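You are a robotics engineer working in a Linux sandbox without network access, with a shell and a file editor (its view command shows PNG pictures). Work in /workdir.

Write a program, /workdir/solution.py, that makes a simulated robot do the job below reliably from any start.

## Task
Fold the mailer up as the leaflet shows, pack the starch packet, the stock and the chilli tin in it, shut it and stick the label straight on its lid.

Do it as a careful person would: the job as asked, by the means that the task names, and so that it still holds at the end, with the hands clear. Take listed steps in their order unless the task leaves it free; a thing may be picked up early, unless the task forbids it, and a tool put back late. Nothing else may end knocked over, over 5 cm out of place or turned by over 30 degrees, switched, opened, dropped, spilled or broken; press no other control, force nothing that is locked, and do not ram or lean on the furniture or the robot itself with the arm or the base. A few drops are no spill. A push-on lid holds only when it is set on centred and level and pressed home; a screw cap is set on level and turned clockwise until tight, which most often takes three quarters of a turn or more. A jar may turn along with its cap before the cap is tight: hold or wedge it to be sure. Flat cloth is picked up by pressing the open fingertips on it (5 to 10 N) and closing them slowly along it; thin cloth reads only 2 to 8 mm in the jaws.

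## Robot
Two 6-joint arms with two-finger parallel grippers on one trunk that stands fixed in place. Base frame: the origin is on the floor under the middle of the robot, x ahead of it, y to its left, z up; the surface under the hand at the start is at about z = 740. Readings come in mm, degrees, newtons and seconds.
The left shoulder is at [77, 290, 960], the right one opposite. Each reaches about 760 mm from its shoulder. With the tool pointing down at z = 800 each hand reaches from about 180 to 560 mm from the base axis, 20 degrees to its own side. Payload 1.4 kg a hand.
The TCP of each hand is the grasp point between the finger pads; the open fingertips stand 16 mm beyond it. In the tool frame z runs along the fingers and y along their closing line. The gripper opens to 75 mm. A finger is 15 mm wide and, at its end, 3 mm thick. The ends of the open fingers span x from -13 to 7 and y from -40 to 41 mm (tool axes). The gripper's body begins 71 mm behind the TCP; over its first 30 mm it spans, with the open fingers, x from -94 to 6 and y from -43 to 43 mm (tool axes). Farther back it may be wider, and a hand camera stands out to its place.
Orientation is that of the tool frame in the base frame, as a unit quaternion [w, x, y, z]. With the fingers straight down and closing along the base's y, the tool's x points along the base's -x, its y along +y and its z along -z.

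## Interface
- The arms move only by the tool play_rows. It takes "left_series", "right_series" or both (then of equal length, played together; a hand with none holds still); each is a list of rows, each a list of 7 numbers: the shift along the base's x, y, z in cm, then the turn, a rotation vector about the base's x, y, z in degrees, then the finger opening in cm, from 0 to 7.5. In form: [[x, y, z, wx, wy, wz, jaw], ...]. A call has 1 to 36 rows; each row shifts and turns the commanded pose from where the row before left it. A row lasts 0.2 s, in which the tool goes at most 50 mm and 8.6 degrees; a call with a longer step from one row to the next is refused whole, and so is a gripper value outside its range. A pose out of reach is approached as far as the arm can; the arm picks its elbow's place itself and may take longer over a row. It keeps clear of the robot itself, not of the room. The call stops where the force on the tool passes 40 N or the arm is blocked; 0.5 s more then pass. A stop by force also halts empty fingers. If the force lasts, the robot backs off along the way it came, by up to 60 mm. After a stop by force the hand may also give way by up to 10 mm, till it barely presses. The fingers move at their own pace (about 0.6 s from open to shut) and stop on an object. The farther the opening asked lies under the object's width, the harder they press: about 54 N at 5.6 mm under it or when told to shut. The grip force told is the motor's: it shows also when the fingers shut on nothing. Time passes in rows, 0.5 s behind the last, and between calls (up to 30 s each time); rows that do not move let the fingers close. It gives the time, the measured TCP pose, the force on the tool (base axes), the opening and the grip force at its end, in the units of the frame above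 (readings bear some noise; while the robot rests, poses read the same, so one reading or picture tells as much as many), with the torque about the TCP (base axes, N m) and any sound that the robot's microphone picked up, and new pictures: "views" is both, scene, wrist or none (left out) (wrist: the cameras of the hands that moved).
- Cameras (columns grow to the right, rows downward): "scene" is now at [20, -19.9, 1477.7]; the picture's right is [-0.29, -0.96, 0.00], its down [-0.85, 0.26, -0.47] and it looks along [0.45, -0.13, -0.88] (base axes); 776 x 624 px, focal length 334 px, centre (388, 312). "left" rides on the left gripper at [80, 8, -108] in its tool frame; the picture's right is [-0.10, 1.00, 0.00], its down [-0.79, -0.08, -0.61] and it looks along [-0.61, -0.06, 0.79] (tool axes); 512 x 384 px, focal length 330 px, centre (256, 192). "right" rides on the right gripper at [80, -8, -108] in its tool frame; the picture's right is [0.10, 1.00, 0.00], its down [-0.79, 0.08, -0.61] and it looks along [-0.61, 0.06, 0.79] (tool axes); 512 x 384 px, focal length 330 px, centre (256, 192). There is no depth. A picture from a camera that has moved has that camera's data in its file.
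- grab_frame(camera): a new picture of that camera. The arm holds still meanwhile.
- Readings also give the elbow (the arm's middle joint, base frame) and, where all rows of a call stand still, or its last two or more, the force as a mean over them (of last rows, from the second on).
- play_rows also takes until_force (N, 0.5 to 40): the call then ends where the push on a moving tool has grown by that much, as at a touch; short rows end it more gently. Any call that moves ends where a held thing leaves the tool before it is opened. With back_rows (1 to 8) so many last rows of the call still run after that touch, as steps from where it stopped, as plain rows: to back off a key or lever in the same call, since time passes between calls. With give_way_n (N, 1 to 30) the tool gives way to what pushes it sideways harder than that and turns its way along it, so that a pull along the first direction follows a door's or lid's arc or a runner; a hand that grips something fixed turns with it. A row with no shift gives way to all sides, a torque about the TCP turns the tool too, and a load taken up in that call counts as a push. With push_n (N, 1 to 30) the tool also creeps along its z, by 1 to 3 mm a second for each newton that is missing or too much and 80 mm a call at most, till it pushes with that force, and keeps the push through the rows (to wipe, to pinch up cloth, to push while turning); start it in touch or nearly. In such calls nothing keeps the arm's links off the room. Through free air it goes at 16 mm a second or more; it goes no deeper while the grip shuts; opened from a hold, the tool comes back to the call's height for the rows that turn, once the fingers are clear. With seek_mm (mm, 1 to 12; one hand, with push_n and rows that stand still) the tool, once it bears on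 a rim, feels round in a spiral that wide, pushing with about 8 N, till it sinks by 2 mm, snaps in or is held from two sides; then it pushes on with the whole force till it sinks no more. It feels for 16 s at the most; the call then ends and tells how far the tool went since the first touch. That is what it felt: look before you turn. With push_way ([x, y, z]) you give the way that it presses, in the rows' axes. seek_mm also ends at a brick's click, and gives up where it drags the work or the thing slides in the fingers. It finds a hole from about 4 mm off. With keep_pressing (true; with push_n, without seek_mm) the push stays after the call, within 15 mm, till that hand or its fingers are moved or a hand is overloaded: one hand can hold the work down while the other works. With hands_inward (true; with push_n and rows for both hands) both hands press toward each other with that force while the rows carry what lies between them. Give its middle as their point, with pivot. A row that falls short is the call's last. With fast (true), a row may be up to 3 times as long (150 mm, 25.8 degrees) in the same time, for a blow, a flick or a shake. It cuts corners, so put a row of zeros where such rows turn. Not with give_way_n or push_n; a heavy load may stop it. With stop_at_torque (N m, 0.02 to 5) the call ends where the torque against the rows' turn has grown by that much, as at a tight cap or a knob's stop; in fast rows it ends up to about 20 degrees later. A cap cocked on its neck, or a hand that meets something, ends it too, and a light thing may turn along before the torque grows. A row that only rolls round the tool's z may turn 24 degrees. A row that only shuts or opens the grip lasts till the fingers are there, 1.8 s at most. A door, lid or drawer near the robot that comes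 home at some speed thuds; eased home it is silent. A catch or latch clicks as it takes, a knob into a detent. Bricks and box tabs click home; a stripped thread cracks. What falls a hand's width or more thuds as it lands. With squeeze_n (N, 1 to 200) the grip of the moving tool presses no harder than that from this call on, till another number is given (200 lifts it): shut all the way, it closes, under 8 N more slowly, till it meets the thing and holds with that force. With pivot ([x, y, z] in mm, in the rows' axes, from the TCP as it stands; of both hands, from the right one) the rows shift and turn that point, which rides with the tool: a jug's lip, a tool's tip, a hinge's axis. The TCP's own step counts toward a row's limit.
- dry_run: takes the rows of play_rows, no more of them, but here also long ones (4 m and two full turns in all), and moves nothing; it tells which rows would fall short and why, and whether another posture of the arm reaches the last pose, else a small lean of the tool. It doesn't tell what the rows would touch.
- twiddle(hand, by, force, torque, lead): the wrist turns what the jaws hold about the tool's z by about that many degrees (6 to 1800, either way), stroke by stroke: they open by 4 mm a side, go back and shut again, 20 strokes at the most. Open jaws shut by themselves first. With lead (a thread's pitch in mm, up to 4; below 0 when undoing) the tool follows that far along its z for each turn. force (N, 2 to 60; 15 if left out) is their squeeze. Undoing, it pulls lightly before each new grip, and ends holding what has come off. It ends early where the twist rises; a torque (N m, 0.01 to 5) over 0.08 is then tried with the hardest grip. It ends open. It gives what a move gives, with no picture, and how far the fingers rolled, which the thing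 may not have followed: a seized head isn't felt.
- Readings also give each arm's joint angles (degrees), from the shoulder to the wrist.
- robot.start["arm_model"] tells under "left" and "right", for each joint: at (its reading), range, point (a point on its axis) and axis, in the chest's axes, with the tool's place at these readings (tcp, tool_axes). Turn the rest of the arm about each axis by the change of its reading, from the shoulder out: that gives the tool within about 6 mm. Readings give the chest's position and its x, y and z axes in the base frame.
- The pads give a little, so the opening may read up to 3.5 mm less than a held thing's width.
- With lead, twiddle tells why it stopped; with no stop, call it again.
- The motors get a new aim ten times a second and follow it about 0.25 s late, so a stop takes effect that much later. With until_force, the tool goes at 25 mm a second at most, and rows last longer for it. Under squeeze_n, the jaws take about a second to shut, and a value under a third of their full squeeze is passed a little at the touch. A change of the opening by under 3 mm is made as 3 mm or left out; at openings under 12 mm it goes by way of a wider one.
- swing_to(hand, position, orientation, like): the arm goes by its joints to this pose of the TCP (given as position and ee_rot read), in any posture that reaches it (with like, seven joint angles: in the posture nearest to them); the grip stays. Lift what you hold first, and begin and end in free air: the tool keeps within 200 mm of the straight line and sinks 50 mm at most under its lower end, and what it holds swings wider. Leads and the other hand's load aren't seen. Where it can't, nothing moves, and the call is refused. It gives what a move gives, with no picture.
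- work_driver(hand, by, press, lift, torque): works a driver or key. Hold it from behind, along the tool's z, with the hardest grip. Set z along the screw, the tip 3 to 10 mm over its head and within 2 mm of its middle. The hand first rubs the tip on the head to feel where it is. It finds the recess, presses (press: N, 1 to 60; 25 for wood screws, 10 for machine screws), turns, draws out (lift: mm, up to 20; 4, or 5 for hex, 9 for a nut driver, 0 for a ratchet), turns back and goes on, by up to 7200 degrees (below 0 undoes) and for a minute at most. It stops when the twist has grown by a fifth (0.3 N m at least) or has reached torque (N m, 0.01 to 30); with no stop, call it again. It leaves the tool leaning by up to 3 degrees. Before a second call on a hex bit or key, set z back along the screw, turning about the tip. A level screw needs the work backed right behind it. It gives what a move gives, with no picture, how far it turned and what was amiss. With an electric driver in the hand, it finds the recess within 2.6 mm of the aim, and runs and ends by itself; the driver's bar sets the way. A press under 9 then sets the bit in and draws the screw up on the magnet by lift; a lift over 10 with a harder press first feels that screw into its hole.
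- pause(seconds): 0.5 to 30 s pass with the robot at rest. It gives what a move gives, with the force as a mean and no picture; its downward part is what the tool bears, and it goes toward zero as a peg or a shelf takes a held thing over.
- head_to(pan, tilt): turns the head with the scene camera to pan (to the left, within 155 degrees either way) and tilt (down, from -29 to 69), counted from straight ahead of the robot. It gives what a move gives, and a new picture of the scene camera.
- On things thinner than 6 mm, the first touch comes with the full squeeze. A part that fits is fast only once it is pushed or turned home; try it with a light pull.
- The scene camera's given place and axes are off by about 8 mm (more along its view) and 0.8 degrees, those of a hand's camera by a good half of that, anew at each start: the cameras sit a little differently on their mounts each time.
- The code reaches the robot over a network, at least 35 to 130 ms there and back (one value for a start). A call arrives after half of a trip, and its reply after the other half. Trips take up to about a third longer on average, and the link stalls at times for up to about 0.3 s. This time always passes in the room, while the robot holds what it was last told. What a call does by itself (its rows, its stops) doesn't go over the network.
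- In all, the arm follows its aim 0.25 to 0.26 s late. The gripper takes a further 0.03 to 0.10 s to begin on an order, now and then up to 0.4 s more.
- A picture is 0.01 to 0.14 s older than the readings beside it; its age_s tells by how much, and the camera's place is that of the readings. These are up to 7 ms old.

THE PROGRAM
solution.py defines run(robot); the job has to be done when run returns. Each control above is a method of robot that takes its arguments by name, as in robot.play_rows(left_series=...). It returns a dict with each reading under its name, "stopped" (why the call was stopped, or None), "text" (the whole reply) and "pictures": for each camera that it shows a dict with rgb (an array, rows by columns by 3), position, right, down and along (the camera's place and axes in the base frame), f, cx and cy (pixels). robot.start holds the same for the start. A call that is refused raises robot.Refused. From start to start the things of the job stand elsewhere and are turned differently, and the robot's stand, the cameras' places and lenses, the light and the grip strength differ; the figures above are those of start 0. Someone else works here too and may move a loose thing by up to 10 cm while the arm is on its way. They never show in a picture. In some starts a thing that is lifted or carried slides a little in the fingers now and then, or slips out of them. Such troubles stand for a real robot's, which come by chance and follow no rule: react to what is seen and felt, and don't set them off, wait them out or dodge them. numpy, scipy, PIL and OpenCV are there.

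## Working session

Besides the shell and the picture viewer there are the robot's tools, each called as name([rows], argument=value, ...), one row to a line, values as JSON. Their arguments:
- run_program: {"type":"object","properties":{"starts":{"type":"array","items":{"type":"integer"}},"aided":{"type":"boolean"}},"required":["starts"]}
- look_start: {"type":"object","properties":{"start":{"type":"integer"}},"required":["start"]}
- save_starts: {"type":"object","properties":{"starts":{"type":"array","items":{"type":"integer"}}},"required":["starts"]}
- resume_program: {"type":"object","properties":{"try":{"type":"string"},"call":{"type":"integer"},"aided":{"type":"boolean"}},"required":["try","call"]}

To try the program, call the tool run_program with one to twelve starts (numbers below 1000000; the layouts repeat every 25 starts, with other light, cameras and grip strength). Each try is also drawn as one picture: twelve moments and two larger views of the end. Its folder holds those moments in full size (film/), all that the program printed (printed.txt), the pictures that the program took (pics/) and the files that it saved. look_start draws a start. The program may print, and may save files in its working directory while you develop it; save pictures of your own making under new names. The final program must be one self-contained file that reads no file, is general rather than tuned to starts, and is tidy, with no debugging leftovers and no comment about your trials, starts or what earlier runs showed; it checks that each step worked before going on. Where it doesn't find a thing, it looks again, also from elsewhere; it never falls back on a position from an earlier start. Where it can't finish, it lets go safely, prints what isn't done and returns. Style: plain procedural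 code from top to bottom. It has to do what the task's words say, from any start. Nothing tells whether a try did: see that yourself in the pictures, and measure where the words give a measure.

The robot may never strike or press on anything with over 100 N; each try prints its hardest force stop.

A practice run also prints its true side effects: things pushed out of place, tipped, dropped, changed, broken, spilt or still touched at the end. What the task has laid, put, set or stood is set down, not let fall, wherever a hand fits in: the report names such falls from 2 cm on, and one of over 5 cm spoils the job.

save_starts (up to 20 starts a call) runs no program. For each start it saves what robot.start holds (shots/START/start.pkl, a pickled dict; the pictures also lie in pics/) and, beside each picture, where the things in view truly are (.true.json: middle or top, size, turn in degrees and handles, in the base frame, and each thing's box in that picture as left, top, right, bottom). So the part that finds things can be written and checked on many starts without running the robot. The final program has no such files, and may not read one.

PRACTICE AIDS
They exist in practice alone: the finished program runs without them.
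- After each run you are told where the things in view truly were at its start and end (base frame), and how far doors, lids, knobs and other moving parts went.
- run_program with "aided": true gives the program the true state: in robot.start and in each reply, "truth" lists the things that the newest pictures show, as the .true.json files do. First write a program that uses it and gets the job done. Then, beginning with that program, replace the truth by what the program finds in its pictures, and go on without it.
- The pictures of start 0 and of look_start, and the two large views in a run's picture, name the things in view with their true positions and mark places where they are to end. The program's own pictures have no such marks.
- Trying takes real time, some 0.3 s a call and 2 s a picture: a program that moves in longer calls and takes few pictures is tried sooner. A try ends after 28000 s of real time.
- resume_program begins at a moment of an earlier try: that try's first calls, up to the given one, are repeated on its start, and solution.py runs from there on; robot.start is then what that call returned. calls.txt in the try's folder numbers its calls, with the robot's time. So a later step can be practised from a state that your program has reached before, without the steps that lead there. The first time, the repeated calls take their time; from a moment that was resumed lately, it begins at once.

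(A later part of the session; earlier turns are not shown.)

run_program(starts=[200,201,202,203,204,205,206,207,208,209,210,211], aided=true)

```text
start 200: the program ran to its end; ended at 866 s after 296 calls; force stops 1, the hardest at 40 N; side effects: kit box right side is still touched; kit box right roll is still touched; kit box right inner is still touched; picture: runs/095_start200/film.png
truly, at the start (base frame, mm): mailer middle [338.0, -129.0, 741.0], turned -72.0 degrees; starch packet middle [336.0, 230.0, 754.0], turned -79.0 degrees; mailer inside top [342.0, -128.0, 743.0], turned -72.0 degrees; stock middle [425.0, 241.0, 754.0], turned -79.0 degrees; chilli tin middle [246.0, 218.0, 754.0], turned -82.0 degrees; label middle [290.0, -497.0, 815.0], turned -88.0 degrees; mailer left inner wall middle [268.0, 89.0, 741.0], turned to 0.0 degrees (shut 90.0, open 0.0); mailer left wall top middle [280.0, 51.0, 741.0], turned to 0.0 degrees (shut 90.0, open 0.0); mailer front wall middle [245.0, -159.0, 741.0], turned to 0.0 degrees (shut 90.0, open 0.0); mailer left outer wall middle [292.0, 13.0, 741.0], turned to 0.0 degrees (shut 90.0, open 0.0); mailer left front ear middle [204.0, -28.0, 741.0], turned to -0.0 degrees (shut 90.0, open 0.0); mailer right front ear middle [288.0, -290.0, 741.0], turned to -0.0 degrees (shut 90.0, open 0.0); mailer left back ear middle [388.0, 31.0, 741.0], turned to 0.0 degrees (shut 90.0, open 0.0); mailer right outer wall middle [384.0, -272.0, 741.0], turned to 0.0 degrees (shut 90.0, open 0.0); mailer back wall middle [431.0, -99.0, 741.0], turned to -0.0 degrees (shut 90.0, open 0.0); white goods tray middle [333.0, 229.0, 747.0], turned -82.0 degrees
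truly, at the end (base frame, mm): mailer right wall top middle [380.0, -102.0, 815.0], turned to 93.1 degrees (shut 90.0, open 0.0); mailer right lid wing middle [382.0, -90.0, 785.0], turned to 96.8 degrees (shut 90.0, open 0.0); mailer right outer wall middle [380.0, -105.0, 779.0], turned to 89.7 degrees (shut 90.0, open 0.0); mailer right inner wall middle [380.0, -98.0, 778.0], turned to 86.3 degrees (shut 90.0, open 0.0); mailer right front ear middle [346.0, -100.0, 777.0], turned to 89.6 degrees (shut 90.0, open 0.0); white goods tray middle [349.0, 236.0, 747.0], turned -83.0 degrees; mailer lid middle [387.0, 8.0, 813.0], turned to 91.4 degrees (shut 90.0, open 0.0); mailer front wall middle [325.0, 12.0, 778.0], turned to 89.4 degrees (shut 90.0, open 0.0); mailer back wall middle [448.0, 4.0, 779.0], turned to 90.7 degrees (shut 90.0, open 0.0); mailer left wall top middle [394.0, 118.0, 815.0], turned to 88.6 degrees (shut 90.0, open 0.0); mailer left outer wall middle [394.0, 122.0, 779.0], turned to 89.6 degrees (shut 90.0, open 0.0); mailer left inner wall middle [394.0, 114.0, 779.0], turned to 90.9 degrees (shut 90.0, open 0.0); label feeder middle [325.0, -496.0, 777.0], turned -88.0 degrees; mailer leaflet middle [776.0, -14.0, 873.0], turned -89.0 degrees
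truly, parts that move: mailer left inner wall turns from 90 (shut) to 0 (open) degrees: 0 at the start, -3.9 to 111 on the way, 90.9 at the end; mailer left wall top turns from 90 (shut) to 0 (open) degrees: 0 at the start, -4.6 to 92.1 on the way, 88.6 at the end; mailer front wall turns from 90 (shut) to 0 (open) degrees: 0 at the start, 0 to 161.4 on the way, 89.4 at the end; mailer left outer wall turns from 90 (shut) to 0 (open) degrees: 0 at the start, -12 to 90.4 on the way, 89.6 at the end; mailer left front ear turns from 90 (shut) to 0 (open) degrees: -0 at the start, -77.7 to 163.5 on the way, 89.5 at the end; mailer right front ear turns from 90 (shut) to 0 (open) degrees: -0 at the start, -77.7 to 163.9 on the way, 89.6 at the end; mailer left back ear turns from 90 (shut) to 0 (open) degrees: 0 at the start, 0 to 172 on the way, 89.5 at the end; mailer right outer wall turns from 90 (shut) to 0 (open) degrees: 0 at the start, -0.1 to 90.4 on the way, 89.7 at the end
FAILED shut the lid: RuntimeError('shut the lid: stopped in row 17 (left hand): the force on the tool passed its limit at 40 N (the readings are from after the stop); the commanded pose is now the measured one')

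start 201: the program ran to its end; ended at 610 s after 217 calls; force stops 2, the hardest at 40 N; side effects: none; picture: runs/095_start201/film.png
truly, at the start (base frame, mm): mailer middle [367.0, 38.0, 741.0], turned -87.0 degrees; starch packet middle [416.0, 452.0, 754.0], turned -77.0 degrees; mailer inside top [371.0, 38.0, 743.0], turned -87.0 degrees; stock middle [504.0, 468.0, 754.0], turned -77.0 degrees; chilli tin middle [327.0, 436.0, 754.0], turned -80.0 degrees; label middle [372.0, -374.0, 815.0], turned -75.0 degrees; label feeder middle [406.0, -364.0, 777.0], turned -75.0 degrees; mailer right inner wall middle [378.0, -191.0, 741.0], turned to 0.0 degrees (shut 90.0, open 0.0); mailer right wall top middle [376.0, -151.0, 741.0], turned to 0.0 degrees (shut 90.0, open 0.0); mailer right outer wall middle [374.0, -112.0, 741.0], turned to 0.0 degrees (shut 90.0, open 0.0); mailer right back ear middle [470.0, -94.0, 741.0], turned to 0.0 degrees (shut 90.0, open 0.0); mailer right front ear middle [277.0, -104.0, 741.0], turned to -0.0 degrees (shut 90.0, open 0.0); mailer left inner wall middle [356.0, 267.0, 741.0], turned to 0.0 degrees (shut 90.0, open 0.0); mailer left wall top middle [357.0, 228.0, 741.0], turned to 0.0 degrees (shut 90.0, open 0.0); mailer left outer wall middle [359.0, 188.0, 741.0], turned to 0.0 degrees (shut 90.0, open 0.0); mailer left front ear middle [264.0, 171.0, 741.0], turned to -0.0 degrees (shut 90.0, open 0.0)
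truly, at the end (base frame, mm): mailer middle [374.0, -25.0, 741.0], turned -89.0 degrees; starch packet middle [380.0, -74.0, 753.0], turned -179.0 degrees; mailer inside top [378.0, -25.0, 743.0], turned -89.0 degrees; stock middle [498.0, 473.0, 754.0], turned -78.0 degrees; chilli tin middle [327.0, 436.0, 754.0], turned -80.0 degrees; label middle [372.0, -374.0, 815.0], turned -75.0 degrees; white goods tray middle [414.0, 452.0, 747.0], turned -80.0 degrees; mailer right lid wing middle [448.0, -153.0, 874.0], turned to 0.0 degrees (shut 90.0, open 0.0); mailer right wall top middle [376.0, -135.0, 814.0], turned to 91.3 degrees (shut 90.0, open 0.0); mailer right front ear middle [342.0, -136.0, 777.0], turned to 89.5 degrees (shut 90.0, open 0.0); mailer right outer wall middle [377.0, -138.0, 778.0], turned to 89.6 degrees (shut 90.0, open 0.0); mailer right inner wall middle [376.0, -131.0, 778.0], turned to 88.2 degrees (shut 90.0, open 0.0); label feeder middle [406.0, -364.0, 777.0], turned -75.0 degrees; mailer lid middle [445.0, -23.0, 874.0], turned to -7.4 degrees (shut 90.0, open 0.0); mailer tuck flap middle [458.0, -23.0, 966.0], turned to -1.2 degrees (shut 90.0, open 0.0); mailer front wall middle [312.0, -27.0, 778.0], turned to 89.3 degrees (shut 90.0, open 0.0)
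truly, parts that move: mailer right inner wall turns from 90 (shut) to 0 (open) degrees: 0 at the start, -1.8 to 105.7 on the way, 88.2 at the end; mailer right wall top turns from 90 (shut) to 0 (open) degrees: 0 at the start, -2.3 to 99.7 on the way, 91.3 at the end; mailer right outer wall turns from 90 (shut) to 0 (open) degrees: 0 at the start, -0.1 to 90.4 on the way, 89.6 at the end; mailer right back ear turns from 90 (shut) to 0 (open) degrees: 0 at the start, -0.1 to 172 on the way, 89.5 at the end; mailer right front ear turns from 90 (shut) to 0 (open) degrees: -0 at the start, -78.8 to 164.9 on the way, 89.5 at the end; mailer left inner wall turns from 90 (shut) to 0 (open) degrees: 0 at the start, -3 to 111.4 on the way, 91.1 at the end; mailer left wall top turns from 90 (shut) to 0 (open) degrees: 0 at the start, -3.6 to 92.3 on the way, 88.3 at the end; mailer left outer wall turns from 90 (shut) to 0 (open) degrees: 0 at the start, -9.7 to 90.4 on the way, 89.6 at the end
FAILED pack the stock: RuntimeError('pack the stock: a hand is held back')

start 202: the program ran to its end; ended at 850 s after 298 calls; force stops 0; side effects: none; picture: runs/095_start202/film.png
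truly, at the start (base frame, mm): mailer middle [405.0, -50.0, 741.0], turned -97.0 degrees; starch packet middle [488.0, 336.0, 754.0], turned -97.0 degrees; mailer inside top [409.0, -51.0, 743.0], turned -97.0 degrees; stock middle [575.0, 320.0, 754.0], turned -97.0 degrees; chilli tin middle [398.0, 352.0, 754.0], turned -100.0 degrees; mailer front wall middle [308.0, -38.0, 741.0], turned to 0.0 degrees (shut 90.0, open 0.0); mailer right front ear middle [292.0, -174.0, 741.0], turned to -0.0 degrees (shut 90.0, open 0.0); mailer left front ear middle [327.0, 99.0, 741.0], turned to -0.0 degrees (shut 90.0, open 0.0); mailer right outer wall middle [386.0, -199.0, 741.0], turned to 0.0 degrees (shut 90.0, open 0.0); mailer right wall top middle [381.0, -239.0, 741.0], turned to 0.0 degrees (shut 90.0, open 0.0); mailer left outer wall middle [424.0, 99.0, 741.0], turned to 0.0 degrees (shut 90.0, open 0.0); mailer back wall middle [502.0, -63.0, 741.0], turned to -0.0 degrees (shut 90.0, open 0.0); mailer right inner wall middle [376.0, -277.0, 741.0], turned to 0.0 degrees (shut 90.0, open 0.0); mailer right back ear middle [483.0, -199.0, 741.0], turned to 0.0 degrees (shut 90.0, open 0.0); mailer left wall top middle [429.0, 138.0, 741.0], turned to 0.0 degrees (shut 90.0, open 0.0); white goods tray middle [485.0, 337.0, 747.0], turned -100.0 degrees
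truly, at the end (base frame, mm): mailer middle [368.0, -21.0, 741.0], turned -61.0 degrees; label middle [377.0, -32.0, 814.0], turned -59.0 degrees; mailer left wall top middle [314.0, 75.0, 815.0], turned to 89.5 degrees (shut 90.0, open 0.0); mailer right wall top middle [421.0, -117.0, 814.0], turned to 90.9 degrees (shut 90.0, open 0.0); mailer right front ear middle [391.0, -134.0, 777.0], turned to 89.6 degrees (shut 90.0, open 0.0); mailer left outer wall middle [312.0, 78.0, 778.0], turned to 89.6 degrees (shut 90.0, open 0.0); mailer right outer wall middle [423.0, -120.0, 778.0], turned to 89.6 degrees (shut 90.0, open 0.0); mailer left lid wing middle [322.0, 63.0, 786.0], turned to 103.1 degrees (shut 90.0, open 0.0); mailer right lid wing middle [417.0, -107.0, 785.0], turned to 96.9 degrees (shut 90.0, open 0.0); mailer right inner wall middle [419.0, -114.0, 778.0], turned to 88.6 degrees (shut 90.0, open 0.0); mailer lid middle [368.0, -21.0, 812.0], turned to 91.2 degrees (shut 90.0, open 0.0); mailer front wall middle [313.0, -51.0, 778.0], turned to 89.3 degrees (shut 90.0, open 0.0); mailer tuck flap middle [316.0, -50.0, 777.0], turned to 88.5 degrees (shut 90.0, open 0.0); mailer back wall middle [421.0, 9.0, 778.0], turned to 91.0 degrees (shut 90.0, open 0.0); label feeder middle [517.0, -445.0, 777.0], turned -74.0 degrees; white goods tray middle [485.0, 336.0, 747.0], turned -100.0 degrees
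truly, parts that move: mailer front wall turns from 90 (shut) to 0 (open) degrees: 0 at the start, 0 to 161.7 on the way, 89.3 at the end; mailer right front ear turns from 90 (shut) to 0 (open) degrees: -0 at the start, -78.6 to 163.3 on the way, 89.6 at the end; mailer left front ear turns from 90 (shut) to 0 (open) degrees: -0 at the start, -78.6 to 164.2 on the way, 89.6 at the end; mailer right outer wall turns from 90 (shut) to 0 (open) degrees: 0 at the start, -0.1 to 90.4 on the way, 89.6 at the end; mailer right wall top turns from 90 (shut) to 0 (open) degrees: 0 at the start, -2.2 to 98.7 on the way, 90.9 at the end; mailer left outer wall turns from 90 (shut) to 0 (open) degrees: 0 at the start, -11.7 to 90.3 on the way, 89.6 at the end; mailer back wall turns from 90 (shut) to 0 (open) degrees: -0 at the start, -0.1 to 92.2 on the way, 91 at the end; mailer right inner wall turns from 90 (shut) to 0 (open) degrees: 0 at the start, -1.7 to 110.8 on the way, 88.6 at the end
DONE

start 203: the program ran to its end; ended at 929 s after 326 calls; force stops 0; side effects: none; picture: runs/095_start203/film.png
truly, at the start (base frame, mm): mailer middle [410.0, 31.0, 741.0], turned -71.0 degrees; starch packet middle [449.0, 480.0, 754.0], turned -92.0 degrees; mailer inside top [414.0, 32.0, 743.0], turned -71.0 degrees; stock middle [538.0, 472.0, 754.0], turned -92.0 degrees; chilli tin middle [359.0, 489.0, 754.0], turned -95.0 degrees; label middle [405.0, -308.0, 815.0], turned -86.0 degrees; label feeder middle [440.0, -305.0, 777.0], turned -86.0 degrees; mailer right front ear middle [364.0, -131.0, 741.0], turned to -0.0 degrees (shut 90.0, open 0.0); mailer right inner wall middle [485.0, -185.0, 741.0], turned to 0.0 degrees (shut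 90.0, open 0.0); white goods tray middle [446.0, 480.0, 747.0], turned -95.0 degrees; mailer right wall top middle [472.0, -148.0, 741.0], turned to 0.0 degrees (shut 90.0, open 0.0); mailer right outer wall middle [459.0, -111.0, 741.0], turned to 0.0 degrees (shut 90.0, open 0.0); mailer left inner wall middle [334.0, 247.0, 741.0], turned to 0.0 degrees (shut 90.0, open 0.0); mailer left wall top middle [347.0, 210.0, 741.0], turned to 0.0 degrees (shut 90.0, open 0.0)
truly, at the end (base frame, mm): mailer middle [366.0, -20.0, 741.0], turned -63.0 degrees; label middle [370.0, -33.0, 814.0], turned -63.0 degrees; mailer left wall top middle [316.0, 78.0, 815.0], turned to 89.1 degrees (shut 90.0, open 0.0); mailer right wall top middle [416.0, -118.0, 815.0], turned to 90.2 degrees (shut 90.0, open 0.0); label feeder middle [440.0, -305.0, 777.0], turned -86.0 degrees; mailer right front ear middle [385.0, -134.0, 777.0], turned to 89.6 degrees (shut 90.0, open 0.0); mailer left outer wall middle [314.0, 81.0, 778.0], turned to 89.6 degrees (shut 90.0, open 0.0); mailer right outer wall middle [417.0, -121.0, 778.0], turned to 89.6 degrees (shut 90.0, open 0.0); mailer left lid wing middle [323.0, 66.0, 786.0], turned to 103.1 degrees (shut 90.0, open 0.0); mailer right lid wing middle [411.0, -107.0, 785.0], turned to 98.4 degrees (shut 90.0, open 0.0); mailer right inner wall middle [414.0, -115.0, 779.0], turned to 89.3 degrees (shut 90.0, open 0.0); mailer lid middle [366.0, -20.0, 812.0], turned to 91.2 degrees (shut 90.0, open 0.0); mailer front wall middle [311.0, -48.0, 778.0], turned to 89.3 degrees (shut 90.0, open 0.0); mailer tuck flap middle [313.0, -47.0, 777.0], turned to 88.5 degrees (shut 90.0, open 0.0); mailer back wall middle [420.0, 7.0, 778.0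], turned to 91.0 degrees (shut 90.0, open 0.0); white goods tray middle [446.0, 481.0, 747.0], turned -95.0 degrees
truly, parts that move: mailer right front ear turns from 90 (shut) to 0 (open) degrees: -0 at the start, -78.8 to 164.7 on the way, 89.6 at the end; mailer right inner wall turns from 90 (shut) to 0 (open) degrees: 0 at the start, -1.8 to 108.8 on the way, 89.3 at the end; mailer right wall top turns from 90 (shut) to 0 (open) degrees: 0 at the start, -2.3 to 98.6 on the way, 90.2 at the end; mailer right outer wall turns from 90 (shut) to 0 (open) degrees: 0 at the start, -0.1 to 90.3 on the way, 89.6 at the end; mailer left inner wall turns from 90 (shut) to 0 (open) degrees: 0 at the start, -4.1 to 107.4 on the way, 90.2 at the end; mailer left wall top turns from 90 (shut) to 0 (open) degrees: 0 at the start, -4.8 to 91.8 on the way, 89.1 at the end; mailer left outer wall turns from 90 (shut) to 0 (open) degrees: 0 at the start, -12.5 to 90.3 on the way, 89.6 at the end; mailer left back ear turns from 90 (shut) to 0 (open) degrees: 0 at the start, 0 to 172 on the way, 89.5 at the end
DONE

start 204: the program ran to its end; ended at 901 s after 317 calls; force stops 0; side effects: none; picture: runs/095_start204/film.png
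truly, at the start (base frame, mm): mailer middle [412.0, -96.0, 741.0], turned -84.0 degrees; starch packet middle [442.0, 284.0, 754.0], turned -105.0 degrees; mailer inside top [416.0, -96.0, 743.0], turned -84.0 degrees; stock middle [526.0, 256.0, 754.0], turned -105.0 degrees; chilli tin middle [356.0, 313.0, 754.0], turned -108.0 degrees; label middle [427.0, -525.0, 815.0], turned -74.0 degrees; mailer front wall middle [315.0, -107.0, 741.0], turned to 0.0 degrees (shut 90.0, open 0.0); mailer left front ear middle [301.0, 30.0, 741.0], turned to -0.0 degrees (shut 90.0, open 0.0); mailer right front ear middle [332.0, -244.0, 741.0], turned to -0.0 degrees (shut 90.0, open 0.0); mailer left wall top middle [391.0, 92.0, 741.0], turned to 0.0 degrees (shut 90.0, open 0.0); mailer left inner wall middle [387.0, 131.0, 741.0], turned to 0.0 degrees (shut 90.0, open 0.0); mailer left outer wall middle [396.0, 53.0, 741.0], turned to 0.0 degrees (shut 90.0, open 0.0); mailer right outer wall middle [429.0, -245.0, 741.0], turned to 0.0 degrees (shut 90.0, open 0.0); mailer right wall top middle [434.0, -285.0, 741.0], turned to 0.0 degrees (shut 90.0, open 0.0); mailer back wall middle [510.0, -85.0, 741.0], turned to -0.0 degrees (shut 90.0, open 0.0); mailer right inner wall middle [438.0, -324.0, 741.0], turned to 0.0 degrees (shut 90.0, open 0.0)
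truly, at the end (base frame, mm): mailer middle [367.0, -19.0, 741.0], turned -62.0 degrees; label middle [369.0, -31.0, 814.0], turned -57.0 degrees; mailer left wall top middle [315.0, 78.0, 815.0], turned to 88.6 degrees (shut 90.0, open 0.0); mailer right wall top middle [420.0, -116.0, 815.0], turned to 89.0 degrees (shut 90.0, open 0.0); mailer left outer wall middle [314.0, 80.0, 778.0], turned to 89.6 degrees (shut 90.0, open 0.0); mailer right front ear middle [389.0, -133.0, 777.0], turned to 89.6 degrees (shut 90.0, open 0.0); mailer left lid wing middle [323.0, 65.0, 786.0], turned to 103.1 degrees (shut 90.0, open 0.0); mailer right outer wall middle [421.0, -119.0, 778.0], turned to 89.6 degrees (shut 90.0, open 0.0); mailer right lid wing middle [415.0, -105.0, 785.0], turned to 98.2 degrees (shut 90.0, open 0.0); mailer right inner wall middle [418.0, -113.0, 779.0], turned to 90.5 degrees (shut 90.0, open 0.0); mailer lid middle [368.0, -19.0, 812.0], turned to 91.2 degrees (shut 90.0, open 0.0); mailer front wall middle [313.0, -49.0, 778.0], turned to 89.3 degrees (shut 90.0, open 0.0); mailer tuck flap middle [316.0, -47.0, 777.0], turned to 88.5 degrees (shut 90.0, open 0.0); mailer back wall middle [421.0, 9.0, 778.0], turned to 91.0 degrees (shut 90.0, open 0.0); white goods tray middle [439.0, 285.0, 747.0], turned -108.0 degrees; label feeder middle [461.0, -515.0, 777.0], turned -74.0 degrees
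truly, parts that move: mailer front wall turns from 90 (shut) to 0 (open) degrees: 0 at the start, 0 to 161.5 on the way, 89.3 at the end; mailer left front ear turns from 90 (shut) to 0 (open) degrees: -0 at the start, -78 to 161.4 on the way, 89.6 at the end; mailer right front ear turns from 90 (shut) to 0 (open) degrees: -0 at the start, -78 to 165 on the way, 89.6 at the end; mailer left wall top turns from 90 (shut) to 0 (open) degrees: 0 at the start, -4.8 to 93.4 on the way, 88.6 at the end; mailer left inner wall turns from 90 (shut) to 0 (open) degrees: 0 at the start, -4 to 110.6 on the way, 90.8 at the end; mailer left outer wall turns from 90 (shut) to 0 (open) degrees: 0 at the start, -13.1 to 90.4 on the way, 89.6 at the end; mailer right outer wall turns from 90 (shut) to 0 (open) degrees: 0 at the start, -0.1 to 90.3 on the way, 89.6 at the end; mailer right wall top turns from 90 (shut) to 0 (open) degrees: 0 at the start, -2.4 to 99.8 on the way, 89 at the end
DONE

start 205: the program ran to its end; ended at 934 s after 325 calls; force stops 0; side effects: none; picture: runs/095_start205/film.png
truly, at the start (base frame, mm): mailer middle [452.0, -178.0, 741.0], turned -30.0 degrees; starch packet middle [394.0, 234.0, 754.0], turned -69.0 degrees; mailer inside top [454.0, -175.0, 743.0], turned -30.0 degrees; stock middle [478.0, 262.0, 754.0], turned -69.0 degrees; chilli tin middle [307.0, 206.0, 754.0], turned -72.0 degrees; label middle [375.0, -459.0, 815.0], turned -108.0 degrees; mailer left front ear middle [284.0, -192.0, 741.0], turned to -0.0 degrees (shut 90.0, open 0.0); mailer left outer wall middle [322.0, -102.0, 741.0], turned to 0.0 degrees (shut 90.0, open 0.0); mailer left wall top middle [288.0, -82.0, 741.0],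 turned to 0.0 degrees (shut 90.0, open 0.0); mailer left inner wall middle [254.0, -62.0, 741.0], turned to 0.0 degrees (shut 90.0, open 0.0); white goods tray middle [391.0, 233.0, 747.0], turned -72.0 degrees; mailer left lid wing middle [439.0, 55.0, 741.0], turned to 0.0 degrees (shut 90.0, open 0.0); mailer front wall middle [402.0, -263.0, 741.0], turned to 0.0 degrees (shut 90.0, open 0.0); mailer left back ear middle [382.0, -25.0, 741.0], turned to 0.0 degrees (shut 90.0, open 0.0); mailer back wall middle [501.0, -94.0, 741.0], turned to -0.0 degrees (shut 90.0, open 0.0); mailer lid middle [550.0, -11.0, 741.0], turned to -0.0 degrees (shut 90.0, open 0.0)
truly, at the end (base frame, mm): mailer middle [370.0, -16.0, 741.0], turned -60.0 degrees; label middle [378.0, -27.0, 814.0], turned -59.0 degrees; mailer left wall top middle [315.0, 80.0, 815.0], turned to 88.2 degrees (shut 90.0, open 0.0); mailer right wall top middle [424.0, -112.0, 815.0], turned to 89.2 degrees (shut 90.0, open 0.0); mailer right front ear middle [394.0, -129.0, 777.0], turned to 89.6 degrees (shut 90.0, open 0.0); mailer left outer wall middle [313.0, 83.0, 778.0], turned to 89.6 degrees (shut 90.0, open 0.0); mailer right outer wall middle [426.0, -115.0, 778.0], turned to 89.6 degrees (shut 90.0, open 0.0); mailer right lid wing middle [419.0, -100.0, 785.0], turned to 98.4 degrees (shut 90.0, open 0.0); mailer right inner wall middle [422.0, -108.0, 779.0], turned to 90.2 degrees (shut 90.0, open 0.0); mailer left inner wall middle [317.0, 77.0, 779.0], turned to 91.3 degrees (shut 90.0, open 0.0); mailer left lid wing middle [323.0, 68.0, 786.0], turned to 103.1 degrees (shut 90.0, open 0.0); white goods tray middle [387.0, 244.0, 747.0], turned -75.0 degrees; mailer lid middle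 [370.0, -16.0, 812.0], turned to 91.2 degrees (shut 90.0, open 0.0); mailer front wall middle [316.0, -47.0, 778.0], turned to 89.3 degrees (shut 90.0, open 0.0); mailer tuck flap middle [318.0, -45.0, 777.0], turned to 88.5 degrees (shut 90.0, open 0.0); mailer back wall middle [422.0, 14.0, 778.0], turned to 91.0 degrees (shut 90.0, open 0.0)
truly, parts that move: mailer left front ear turns from 90 (shut) to 0 (open) degrees: -0 at the start, -77.9 to 164.1 on the way, 89.6 at the end; mailer left outer wall turns from 90 (shut) to 0 (open) degrees: 0 at the start, -12 to 90.4 on the way, 89.6 at the end; mailer left wall top turns from 90 (shut) to 0 (open) degrees: 0 at the start, -4.8 to 99.2 on the way, 88.2 at the end; mailer left inner wall turns from 90 (shut) to 0 (open) degrees: 0 at the start, -4.1 to 109.9 on the way, 91.3 at the end; mailer left lid wing turns from 90 (shut) to 0 (open) degrees: 0 at the start, -3.2 to 172 on the way, 103.1 at the end; mailer front wall turns from 90 (shut) to 0 (open) degrees: 0 at the start, 0 to 161.4 on the way, 89.3 at the end; mailer left back ear turns from 90 (shut) to 0 (open) degrees: 0 at the start, 0 to 172 on the way, 89.5 at the end; mailer back wall turns from 90 (shut) to 0 (open) degrees: -0 at the start, -0.3 to 92.2 on the way, 91 at the end
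DONE

start 206: the program ran to its end; ended at 864 s after 311 calls; force stops 1, the hardest at 40 N; side effects: none; picture: runs/095_start206/film.png
truly, at the start (base frame, mm): mailer middle [399.0, 45.0, 741.0], turned -108.0 degrees; starch packet middle [478.0, 420.0, 754.0], turned -98.0 degrees; mailer inside top [403.0, 44.0, 743.0], turned -108.0 degrees; stock middle [566.0, 402.0, 754.0], turned -98.0 degrees; chilli tin middle [389.0, 438.0, 754.0], turned -101.0 degrees; label middle [415.0, -334.0, 815.0], turned -83.0 degrees; label feeder middle [450.0, -329.0, 777.0], turned -83.0 degrees; mailer right inner wall middle [328.0, -173.0, 741.0], turned to 0.0 degrees (shut 90.0, open 0.0); mailer right wall top middle [340.0, -135.0, 741.0], turned to 0.0 degrees (shut 90.0, open 0.0); mailer right back ear middle [449.0, -115.0, 741.0], turned to 0.0 degrees (shut 90.0, open 0.0); mailer right outer wall middle [353.0, -97.0, 741.0], turned to 0.0 degrees (shut 90.0, open 0.0); mailer right lid wing middle [544.0, -138.0, 741.0], turned to 0.0 degrees (shut 90.0, open 0.0); mailer right front ear middle [265.0, -56.0, 741.0], turned to -0.0 degrees (shut 90.0, open 0.0); mailer back wall middle [492.0, 15.0, 741.0], turned to -0.0 degrees (shut 90.0, open 0.0); mailer lid middle [584.0, -15.0, 741.0], turned to -0.0 degrees (shut 90.0, open 0.0); white goods tray middle [475.0, 421.0, 747.0], turned -101.0 degrees
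truly, at the end (base frame, mm): mailer middle [375.0, -17.0, 741.0], turned -59.0 degrees; label middle [382.0, -29.0, 814.0], turned -58.0 degrees; mailer left wall top middle [319.0, 78.0, 815.0], turned to 88.5 degrees (shut 90.0, open 0.0); mailer right wall top middle [432.0, -111.0, 815.0], turned to 90.0 degrees (shut 90.0, open 0.0); mailer left outer wall middle [317.0, 81.0, 778.0], turned to 89.6 degrees (shut 90.0, open 0.0); mailer right front ear middle [403.0, -129.0, 777.0], turned to 89.6 degrees (shut 90.0, open 0.0); label feeder middle [450.0, -329.0, 777.0], turned -83.0 degrees; mailer left lid wing middle [327.0, 66.0, 786.0], turned to 103.1 degrees (shut 90.0, open 0.0); mailer right outer wall middle [434.0, -114.0, 778.0], turned to 89.6 degrees (shut 90.0, open 0.0); mailer right lid wing middle [427.0, -101.0, 785.0], turned to 96.6 degrees (shut 90.0, open 0.0); mailer right inner wall middle [430.0, -108.0, 779.0], turned to 89.4 degrees (shut 90.0, open 0.0); mailer lid middle [375.0, -17.0, 812.0], turned to 91.2 degrees (shut 90.0, open 0.0); mailer front wall middle [322.0, -49.0, 778.0], turned to 89.3 degrees (shut 90.0, open 0.0); mailer tuck flap middle [325.0, -47.0, 777.0], turned to 88.5 degrees (shut 90.0, open 0.0); mailer back wall middle [427.0, 15.0, 778.0], turned to 91.0 degrees (shut 90.0, open 0.0); white goods tray middle [474.0, 421.0, 747.0], turned -101.0 degrees
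truly, parts that move: mailer right inner wall turns from 90 (shut) to 0 (open) degrees: 0 at the start, -1.7 to 110.5 on the way, 89.4 at the end; mailer right wall top turns from 90 (shut) to 0 (open) degrees: 0 at the start, -2.1 to 99.8 on the way, 90 at the end; mailer right back ear turns from 90 (shut) to 0 (open) degrees: 0 at the start, -0.1 to 172 on the way, 89.5 at the end; mailer right outer wall turns from 90 (shut) to 0 (open) degrees: 0 at the start, -0.1 to 90.4 on the way, 89.6 at the end; mailer right lid wing turns from 90 (shut) to 0 (open) degrees: 0 at the start, 0 to 172 on the way, 96.6 at the end; mailer right front ear turns from 90 (shut) to 0 (open) degrees: -0 at the start, -78.5 to 164.2 on the way, 89.6 at the end; mailer back wall turns from 90 (shut) to 0 (open) degrees: -0 at the start, -0.1 to 92.2 on the way, 91 at the end; mailer lid turns from 90 (shut) to 0 (open) degrees: -0 at the start, -10.3 to 91.2 on the way, 91.2 at the end
DONE

start 207: the program ran to its end; ended at 866 s after 306 calls; force stops 0; side effects: none; picture: runs/095_start207/film.png
truly, at the start (base frame, mm): mailer middle [407.0, 20.0, 741.0], turned -102.0 degrees; starch packet middle [406.0, 382.0, 754.0], turned -80.0 degrees; mailer inside top [410.0, 19.0, 743.0], turned -102.0 degrees; stock middle [495.0, 393.0, 754.0], turned -80.0 degrees; chilli tin middle [316.0, 370.0, 754.0], turned -83.0 degrees; label middle [415.0, -372.0, 815.0], turned -76.0 degrees; label feeder middle [450.0, -363.0, 777.0], turned -76.0 degrees; mailer right inner wall middle [358.0, -204.0, 741.0], turned to 0.0 degrees (shut 90.0, open 0.0); mailer right wall top middle [366.0, -166.0, 741.0], turned to 0.0 degrees (shut 90.0, open 0.0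); mailer right outer wall middle [375.0, -127.0, 741.0], turned to 0.0 degrees (shut 90.0, open 0.0); mailer right back ear middle [472.0, -135.0, 741.0], turned to 0.0 degrees (shut 90.0, open 0.0); mailer right lid wing middle [569.0, -148.0, 741.0], turned to 0.0 degrees (shut 90.0, open 0.0); mailer right front ear middle [283.0, -94.0, 741.0], turned to -0.0 degrees (shut 90.0, open 0.0); mailer left front ear middle [341.0, 175.0, 741.0], turned to -0.0 degrees (shut 90.0, open 0.0); white goods tray middle [403.0, 381.0, 747.0], turned -83.0 degrees; mailer left inner wall middle [455.0, 244.0, 741.0], turned to 0.0 degrees (shut 90.0, open 0.0)
truly, at the end (base frame, mm): mailer middle [372.0, -21.0, 741.0], turned -59.0 degrees; label middle [378.0, -30.0, 814.0], turned -58.0 degrees; mailer left wall top middle [316.0, 74.0, 815.0], turned to 88.9 degrees (shut 90.0, open 0.0); mailer right wall top middle [428.0, -116.0, 815.0], turned to 89.2 degrees (shut 90.0, open 0.0); mailer right front ear middle [398.0, -133.0, 777.0], turned to 89.6 degrees (shut 90.0, open 0.0); mailer left outer wall middle [314.0, 77.0, 778.0], turned to 89.6 degrees (shut 90.0, open 0.0); mailer left lid wing middle [324.0, 62.0, 786.0], turned to 103.1 degrees (shut 90.0, open 0.0); mailer right outer wall middle [430.0, -119.0, 778.0], turned to 89.6 degrees (shut 90.0, open 0.0); mailer right lid wing middle [425.0, -108.0, 785.0], turned to 89.2 degrees (shut 90.0, open 0.0); mailer right inner wall middle [426.0, -112.0, 779.0], turned to 90.2 degrees (shut 90.0, open 0.0); label feeder middle [449.0, -363.0, 777.0], turned -76.0 degrees; mailer lid middle [372.0, -21.0, 812.0], turned to 91.2 degrees (shut 90.0, open 0.0); mailer front wall middle [318.0, -52.0, 778.0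], turned to 89.3 degrees (shut 90.0, open 0.0); mailer tuck flap middle [321.0, -51.0, 777.0], turned to 88.5 degrees (shut 90.0, open 0.0); mailer back wall middle [424.0, 10.0, 778.0], turned to 91.0 degrees (shut 90.0, open 0.0); white goods tray middle [402.0, 381.0, 747.0], turned -83.0 degrees
truly, parts that move: mailer right inner wall turns from 90 (shut) to 0 (open) degrees: 0 at the start, -1.6 to 110.5 on the way, 90.2 at the end; mailer right wall top turns from 90 (shut) to 0 (open) degrees: 0 at the start, -2.1 to 99.8 on the way, 89.2 at the end; mailer right outer wall turns from 90 (shut) to 0 (open) degrees: 0 at the start, -0.1 to 90.4 on the way, 89.6 at the end; mailer right back ear turns from 90 (shut) to 0 (open) degrees: 0 at the start, -0.1 to 172 on the way, 89.5 at the end; mailer right lid wing turns from 90 (shut) to 0 (open) degrees: 0 at the start, 0 to 172 on the way, 89.2 at the end; mailer right front ear turns from 90 (shut) to 0 (open) degrees: -0 at the start, -78.8 to 164 on the way, 89.6 at the end; mailer left front ear turns from 90 (shut) to 0 (open) degrees: -0 at the start, -78.8 to 163.4 on the way, 89.6 at the end; mailer left inner wall turns from 90 (shut) to 0 (open) degrees: 0 at the start, -4.2 to 110.5 on the way, 90.5 at the end
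DONE

start 208: the program ran to its end; ended at 877 s after 316 calls; force stops 0; side effects: kit box right side is still touched; kit box right roll is still touched; kit box right inner is still touched; kit tray is still touched; picture: runs/095_start208/film.png
truly, at the start (base frame, mm): mailer middle [310.0, 1.0, 741.0], turned -111.0 degrees; starch packet middle [358.0, 434.0, 754.0], turned -91.0 degrees; mailer inside top [314.0, 0.0, 743.0], turned -111.0 degrees; stock middle [446.0, 428.0, 754.0], turned -91.0 degrees; chilli tin middle [267.0, 441.0, 754.0], turned -94.0 degrees; mailer front wall middle [219.0, 36.0, 741.0], turned to 0.0 degrees (shut 90.0, open 0.0); mailer right outer wall middle [256.0, -139.0, 741.0], turned to 0.0 degrees (shut 90.0, open 0.0); mailer right front ear middle [171.0, -93.0, 741.0], turned to -0.0 degrees (shut 90.0, open 0.0); mailer back wall middle [402.0, -34.0, 741.0], turned to -0.0 degrees (shut 90.0, open 0.0); mailer right wall top middle [242.0, -176.0, 741.0], turned to 0.0 degrees (shut 90.0, open 0.0); mailer left front ear middle [269.0, 164.0, 741.0], turned to -0.0 degrees (shut 90.0, open 0.0); mailer right back ear middle [351.0, -162.0, 741.0], turned to 0.0 degrees (shut 90.0, open 0.0); mailer left inner wall middle [392.0, 215.0, 741.0], turned to 0.0 degrees (shut 90.0, open 0.0); mailer left wall top middle [378.0, 178.0, 741.0], turned to 0.0 degrees (shut 90.0, open 0.0); mailer left outer wall middle [364.0, 141.0, 741.0], turned to 0.0 degrees (shut 90.0, open 0.0); mailer right inner wall middle [228.0, -213.0, 741.0], turned to 0.0 degrees (shut 90.0, open 0.0)
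truly, at the end (base frame, mm): mailer middle [387.0, 13.0, 741.0], turned -94.0 degrees; label middle [303.0, -432.0, 815.0], turned -66.0 degrees; mailer right wall top middle [380.0, -97.0, 814.0], turned to 94.2 degrees (shut 90.0, open 0.0); mailer right lid wing middle [383.0, -85.0, 785.0], turned to 98.2 degrees (shut 90.0, open 0.0); mailer right outer wall middle [380.0, -100.0, 778.0], turned to 90.0 degrees (shut 90.0, open 0.0); mailer right inner wall middle [381.0, -94.0, 778.0], turned to 86.1 degrees (shut 90.0, open 0.0); mailer right front ear middle [346.0, -95.0, 777.0], turned to 90.0 degrees (shut 90.0, open 0.0); mailer lid middle [388.0, 13.0, 812.0], turned to 91.4 degrees (shut 90.0, open 0.0); mailer front wall middle [325.0, 17.0, 778.0], turned to 89.4 degrees (shut 90.0, open 0.0); mailer back wall middle [448.0, 9.0, 778.0], turned to 90.7 degrees (shut 90.0, open 0.0); mailer left outer wall middle [394.0, 126.0, 778.0], turned to 89.6 degrees (shut 90.0, open 0.0); mailer left wall top middle [394.0, 123.0, 815.0], turned to 88.6 degrees (shut 90.0, open 0.0); mailer left inner wall middle [394.0, 119.0, 779.0], turned to 90.8 degrees (shut 90.0, open 0.0); white goods tray middle [356.0, 436.0, 747.0], turned -94.0 degrees; label feeder middle [336.0, -418.0, 777.0], turned -66.0 degrees; mailer leaflet middle [788.0, -49.0, 873.0], turned -91.0 degrees
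truly, parts that move: mailer front wall turns from 90 (shut) to 0 (open) degrees: 0 at the start, 0 to 161.6 on the way, 89.4 at the end; mailer right outer wall turns from 90 (shut) to 0 (open) degrees: 0 at the start, 0 to 90.3 on the way, 90 at the end; mailer right front ear turns from 90 (shut) to 0 (open) degrees: -0 at the start, -78.2 to 164.2 on the way, 90 at the end; mailer back wall turns from 90 (shut) to 0 (open) degrees: -0 at the start, -0.3 to 92.2 on the way, 90.7 at the end; mailer right wall top turns from 90 (shut) to 0 (open) degrees: 0 at the start, -2.1 to 98.2 on the way, 94.2 at the end; mailer left front ear turns from 90 (shut) to 0 (open) degrees: -0 at the start, -78.2 to 164.4 on the way, 89.5 at the end; mailer right back ear turns from 90 (shut) to 0 (open) degrees: 0 at the start, 0 to 172 on the way, 89.5 at the end; mailer left inner wall turns from 90 (shut) to 0 (open) degrees: 0 at the start, -3.6 to 111.4 on the way, 90.8 at the end
FAILED shut the lid: RuntimeError('shut the lid: stopped in row 16 (left hand): the arm was blocked (forearm on something outside); the commanded pose is now the measured one')

start 209: the program ran to its end; ended at 974 s after 347 calls; force stops 0; side effects: none; picture: runs/095_start209/film.png
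truly, at the start (base frame, mm): mailer middle [354.0, 17.0, 741.0], turned -91.0 degrees; starch packet middle [410.0, 423.0, 754.0], turned -108.0 degrees; mailer inside top [358.0, 17.0, 743.0], turned -91.0 degrees; stock middle [493.0, 391.0, 754.0], turned -108.0 degrees; chilli tin middle [325.0, 456.0, 754.0], turned -111.0 degrees; label middle [417.0, -340.0, 815.0], turned -78.0 degrees; mailer front wall middle [256.0, 18.0, 741.0], turned to 0.0 degrees (shut 90.0, open 0.0); mailer left inner wall middle [358.0, 246.0, 741.0], turned to 0.0 degrees (shut 90.0, open 0.0); mailer right front ear middle [255.0, -119.0, 741.0], turned to -0.0 degrees (shut 90.0, open 0.0); mailer left wall top middle [357.0, 206.0, 741.0], turned to 0.0 degrees (shut 90.0, open 0.0); mailer left front ear middle [260.0, 156.0, 741.0], turned to -0.0 degrees (shut 90.0, open 0.0); mailer right outer wall middle [351.0, -133.0, 741.0], turned to 0.0 degrees (shut 90.0, open 0.0); mailer left outer wall middle [357.0, 167.0, 741.0], turned to 0.0 degrees (shut 90.0, open 0.0); mailer right wall top middle [350.0, -173.0, 741.0], turned to 0.0 degrees (shut 90.0, open 0.0); mailer back wall middle [452.0, 15.0, 741.0], turned to -0.0 degrees (shut 90.0, open 0.0); white goods tray middle [408.0, 425.0, 747.0], turned -111.0 degrees
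truly, at the end (base frame, mm): mailer middle [371.0, -20.0, 741.0], turned -58.0 degrees; label middle [378.0, -29.0, 814.0], turned -56.0 degrees; mailer left wall top middle [312.0, 74.0, 815.0], turned to 89.8 degrees (shut 90.0, open 0.0); mailer right wall top middle [429.0, -113.0, 815.0], turned to 90.3 degrees (shut 90.0, open 0.0); mailer left outer wall middle [311.0, 77.0, 778.0], turned to 89.6 degrees (shut 90.0, open 0.0); mailer right front ear middle [400.0, -131.0, 777.0], turned to 89.6 degrees (shut 90.0, open 0.0); label feeder middle [452.0, -333.0, 777.0], turned -78.0 degrees; mailer left lid wing middle [321.0, 62.0, 786.0], turned to 103.1 degrees (shut 90.0, open 0.0); mailer right outer wall middle [430.0, -116.0, 778.0], turned to 89.6 degrees (shut 90.0, open 0.0); mailer right lid wing middle [424.0, -103.0, 785.0], turned to 96.8 degrees (shut 90.0, open 0.0); mailer right inner wall middle [427.0, -110.0, 779.0], turned to 89.2 degrees (shut 90.0, open 0.0); mailer lid middle [371.0, -19.0, 812.0], turned to 91.2 degrees (shut 90.0, open 0.0); mailer front wall middle [318.0, -52.0, 778.0], turned to 89.3 degrees (shut 90.0, open 0.0); mailer tuck flap middle [320.0, -51.0, 777.0], turned to 88.5 degrees (shut 90.0, open 0.0); mailer back wall middle [422.0, 13.0, 778.0], turned to 91.0 degrees (shut 90.0, open 0.0); white goods tray middle [407.0, 425.0, 747.0], turned -111.0 degrees
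truly, parts that move: mailer front wall turns from 90 (shut) to 0 (open) degrees: 0 at the start, 0 to 161.8 on the way, 89.3 at the end; mailer left inner wall turns from 90 (shut) to 0 (open) degrees: 0 at the start, -3.9 to 110.8 on the way, 89.5 at the end; mailer right front ear turns from 90 (shut) to 0 (open) degrees: -0 at the start, -78.8 to 164.7 on the way, 89.6 at the end; mailer left wall top turns from 90 (shut) to 0 (open) degrees: 0 at the start, -4.7 to 93.8 on the way, 89.8 at the end; mailer left front ear turns from 90 (shut) to 0 (open) degrees: -0 at the start, -78.8 to 164.1 on the way, 89.6 at the end; mailer right outer wall turns from 90 (shut) to 0 (open) degrees: 0 at the start, 0 to 90.3 on the way, 89.6 at the end; mailer left outer wall turns from 90 (shut) to 0 (open) degrees: 0 at the start, -12.7 to 90.4 on the way, 89.6 at the end; mailer right wall top turns from 90 (shut) to 0 (open) degrees: 0 at the start, -2.2 to 99.6 on the way, 90.3 at the end
DONE

start 210: the program ran to its end; ended at 560 s after 205 calls; force stops 0; side effects: kit stock is still touched; picture: runs/095_start210/film.png
truly, at the start (base frame, mm): mailer middle [437.0, -51.0, 741.0], turned -74.0 degrees; starch packet middle [488.0, 351.0, 754.0], turned -98.0 degrees; mailer inside top [441.0, -50.0, 743.0], turned -74.0 degrees; stock middle [575.0, 333.0, 754.0], turned -98.0 degrees; chilli tin middle [399.0, 369.0, 754.0], turned -101.0 degrees; label middle [410.0, -459.0, 815.0], turned -72.0 degrees; mailer left inner wall middle [372.0, 169.0, 741.0], turned to 0.0 degrees (shut 90.0, open 0.0); label feeder middle [444.0, -449.0, 777.0], turned -72.0 degrees; mailer left wall top middle [384.0, 131.0, 741.0], turned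 to 0.0 degrees (shut 90.0, open 0.0); mailer left outer wall middle [395.0, 93.0, 741.0], turned to 0.0 degrees (shut 90.0, open 0.0); mailer left front ear middle [306.0, 54.0, 741.0], turned to -0.0 degrees (shut 90.0, open 0.0); white goods tray middle [485.0, 351.0, 747.0], turned -101.0 degrees; mailer left back ear middle [491.0, 109.0, 741.0], turned to 0.0 degrees (shut 90.0, open 0.0); mailer right front ear middle [383.0, -210.0, 741.0], turned to -0.0 degrees (shut 90.0, open 0.0); mailer right inner wall middle [502.0, -271.0, 741.0], turned to 0.0 degrees (shut 90.0, open 0.0); mailer left lid wing middle [587.0, 128.0, 741.0], turned to 0.0 degrees (shut 90.0, open 0.0)
truly, at the end (base frame, mm): mailer middle [367.0, -21.0, 741.0], turned -89.0 degrees; starch packet middle [521.0, 338.0, 754.0], turned -98.0 degrees; mailer inside top [371.0, -21.0, 743.0], turned -89.0 degrees; stock middle [576.0, 332.0, 754.0], turned -98.0 degrees; chilli tin middle [399.0, 368.0, 754.0], turned -101.0 degrees; label middle [410.0, -459.0, 815.0], turned -72.0 degrees; white goods tray middle [485.0, 351.0, 747.0], turned -101.0 degrees; mailer right lid wing middle [440.0, -149.0, 874.0], turned to 0.0 degrees (shut 90.0, open 0.0); mailer right wall top middle [369.0, -131.0, 814.0], turned to 90.7 degrees (shut 90.0, open 0.0); mailer right front ear middle [334.0, -132.0, 777.0], turned to 89.5 degrees (shut 90.0, open 0.0); mailer right outer wall middle [369.0, -134.0, 778.0], turned to 89.6 degrees (shut 90.0, open 0.0); mailer right inner wall middle [369.0, -127.0, 778.0], turned to 88.7 degrees (shut 90.0, open 0.0); mailer lid middle [438.0, -20.0, 874.0], turned to -8.0 degrees (shut 90.0, open 0.0); mailer tuck flap middle [452.0, -20.0, 966.0],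 turned to -1.3 degrees (shut 90.0, open 0.0); mailer front wall middle [305.0, -22.0, 778.0], turned to 89.2 degrees (shut 90.0, open 0.0); mailer left lid wing middle [436.0, 110.0, 874.0], turned to -1.4 degrees (shut 90.0, open 0.0)
truly, parts that move: mailer left inner wall turns from 90 (shut) to 0 (open) degrees: 0 at the start, -1.6 to 111.4 on the way, 90.1 at the end; mailer left wall top turns from 90 (shut) to 0 (open) degrees: 0 at the start, -2 to 96.4 on the way, 89.4 at the end; mailer left outer wall turns from 90 (shut) to 0 (open) degrees: 0 at the start, -6.3 to 90.3 on the way, 89.6 at the end; mailer left front ear turns from 90 (shut) to 0 (open) degrees: -0 at the start, -77.9 to 163.4 on the way, 89.5 at the end; mailer left back ear turns from 90 (shut) to 0 (open) degrees: 0 at the start, 0 to 172 on the way, 89.5 at the end; mailer right front ear turns from 90 (shut) to 0 (open) degrees: -0 at the start, -77.9 to 164.8 on the way, 89.5 at the end; mailer right inner wall turns from 90 (shut) to 0 (open) degrees: 0 at the start, -1.7 to 107.3 on the way, 88.7 at the end; mailer left lid wing turns from 90 (shut) to 0 (open) degrees: 0 at the start, -2.8 to 0.4 on the way, -1.4 at the end
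FAILED pack the starch packet: RuntimeError('pack the starch packet: a hand is held back')

start 211: the program ran to its end; ended at 591 s after 217 calls; force stops 3, the hardest at 41 N; side effects: none; picture: runs/095_start211/film.png
truly, at the start (base frame, mm): mailer middle [298.0, -101.0, 741.0], turned -92.0 degrees; starch packet middle [366.0, 317.0, 754.0], turned -89.0 degrees; mailer inside top [302.0, -102.0, 743.0], turned -92.0 degrees; stock middle [455.0, 314.0, 754.0], turned -89.0 degrees; chilli tin middle [275.0, 320.0, 754.0], turned -92.0 degrees; label middle [364.0, -520.0, 815.0], turned -89.0 degrees; mailer left inner wall middle [305.0, 128.0, 741.0], turned to 0.0 degrees (shut 90.0, open 0.0); mailer left wall top middle [304.0, 88.0, 741.0], turned to 0.0 degrees (shut 90.0, open 0.0); mailer front wall middle [200.0, -98.0, 741.0], turned to 0.0 degrees (shut 90.0, open 0.0); mailer left outer wall middle [303.0, 49.0, 741.0], turned to 0.0 degrees (shut 90.0, open 0.0); mailer back wall middle [396.0, -105.0, 741.0], turned to -0.0 degrees (shut 90.0, open 0.0); mailer left back ear middle [399.0, 33.0, 741.0], turned to 0.0 degrees (shut 90.0, open 0.0); mailer left front ear middle [206.0, 39.0, 741.0], turned to -0.0 degrees (shut 90.0, open 0.0); mailer right front ear middle [197.0, -236.0, 741.0], turned to -0.0 degrees (shut 90.0, open 0.0); mailer right outer wall middle [293.0, -251.0, 741.0], turned to 0.0 degrees (shut 90.0, open 0.0); white goods tray middle [363.0, 317.0, 747.0], turned -92.0 degrees
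truly, at the end (base frame, mm): mailer middle [369.0, -24.0, 741.0], turned -89.0 degrees; starch packet middle [366.0, 320.0, 754.0], turned -89.0 degrees; mailer inside top [373.0, -24.0, 743.0], turned -89.0 degrees; stock middle [455.0, 316.0, 754.0], turned -90.0 degrees; chilli tin middle [275.0, 323.0, 754.0], turned -92.0 degrees; label middle [364.0, -520.0, 815.0], turned -89.0 degrees; white goods tray middle [363.0, 320.0, 747.0], turned -93.0 degrees; mailer right lid wing middle [441.0, -152.0, 874.0], turned to 0.1 degrees (shut 90.0, open 0.0); mailer right wall top middle [371.0, -134.0, 814.0], turned to 91.1 degrees (shut 90.0, open 0.0); mailer right front ear middle [337.0, -134.0, 777.0], turned to 89.5 degrees (shut 90.0, open 0.0); mailer right outer wall middle [371.0, -137.0, 778.0], turned to 89.6 degrees (shut 90.0, open 0.0); mailer right inner wall middle [371.0, -130.0, 778.0], turned to 88.3 degrees (shut 90.0, open 0.0); mailer tuck flap middle [450.0, -22.0, 966.0], turned to -1.2 degrees (shut 90.0, open 0.0); mailer lid middle [439.0, -22.0, 874.0], turned to -5.8 degrees (shut 90.0, open 0.0); mailer front wall middle [307.0, -25.0, 778.0], turned to 89.2 degrees (shut 90.0, open 0.0); mailer back wall middle [431.0, -23.0, 778.0], turned to 89.2 degrees (shut 90.0, open 0.0)
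truly, parts that move: mailer left inner wall turns from 90 (shut) to 0 (open) degrees: 0 at the start, -3.4 to 112 on the way, 91.1 at the end; mailer left wall top turns from 90 (shut) to 0 (open) degrees: 0 at the start, -4 to 93.2 on the way, 88.4 at the end; mailer front wall turns from 90 (shut) to 0 (open) degrees: 0 at the start, 0 to 161.2 on the way, 89.2 at the end; mailer left outer wall turns from 90 (shut) to 0 (open) degrees: 0 at the start, -10.6 to 90.4 on the way, 89.6 at the end; mailer back wall turns from 90 (shut) to 0 (open) degrees: -0 at the start, -0.1 to 92.2 on the way, 89.2 at the end; mailer left back ear turns from 90 (shut) to 0 (open) degrees: 0 at the start, 0 to 172 on the way, 89.5 at the end; mailer left front ear turns from 90 (shut) to 0 (open) degrees: -0 at the start, -77 to 164.8 on the way, 89.5 at the end; mailer right front ear turns from 90 (shut) to 0 (open) degrees: -0 at the start, -77 to 165.3 on the way, 89.5 at the end
FAILED pack the starch packet: RuntimeError('pack the starch packet: stopped in row 4 (left hand): the force on the tool passed its limit at 40 N (the readings are from after the stop); the commanded pose is now the measured one')
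```

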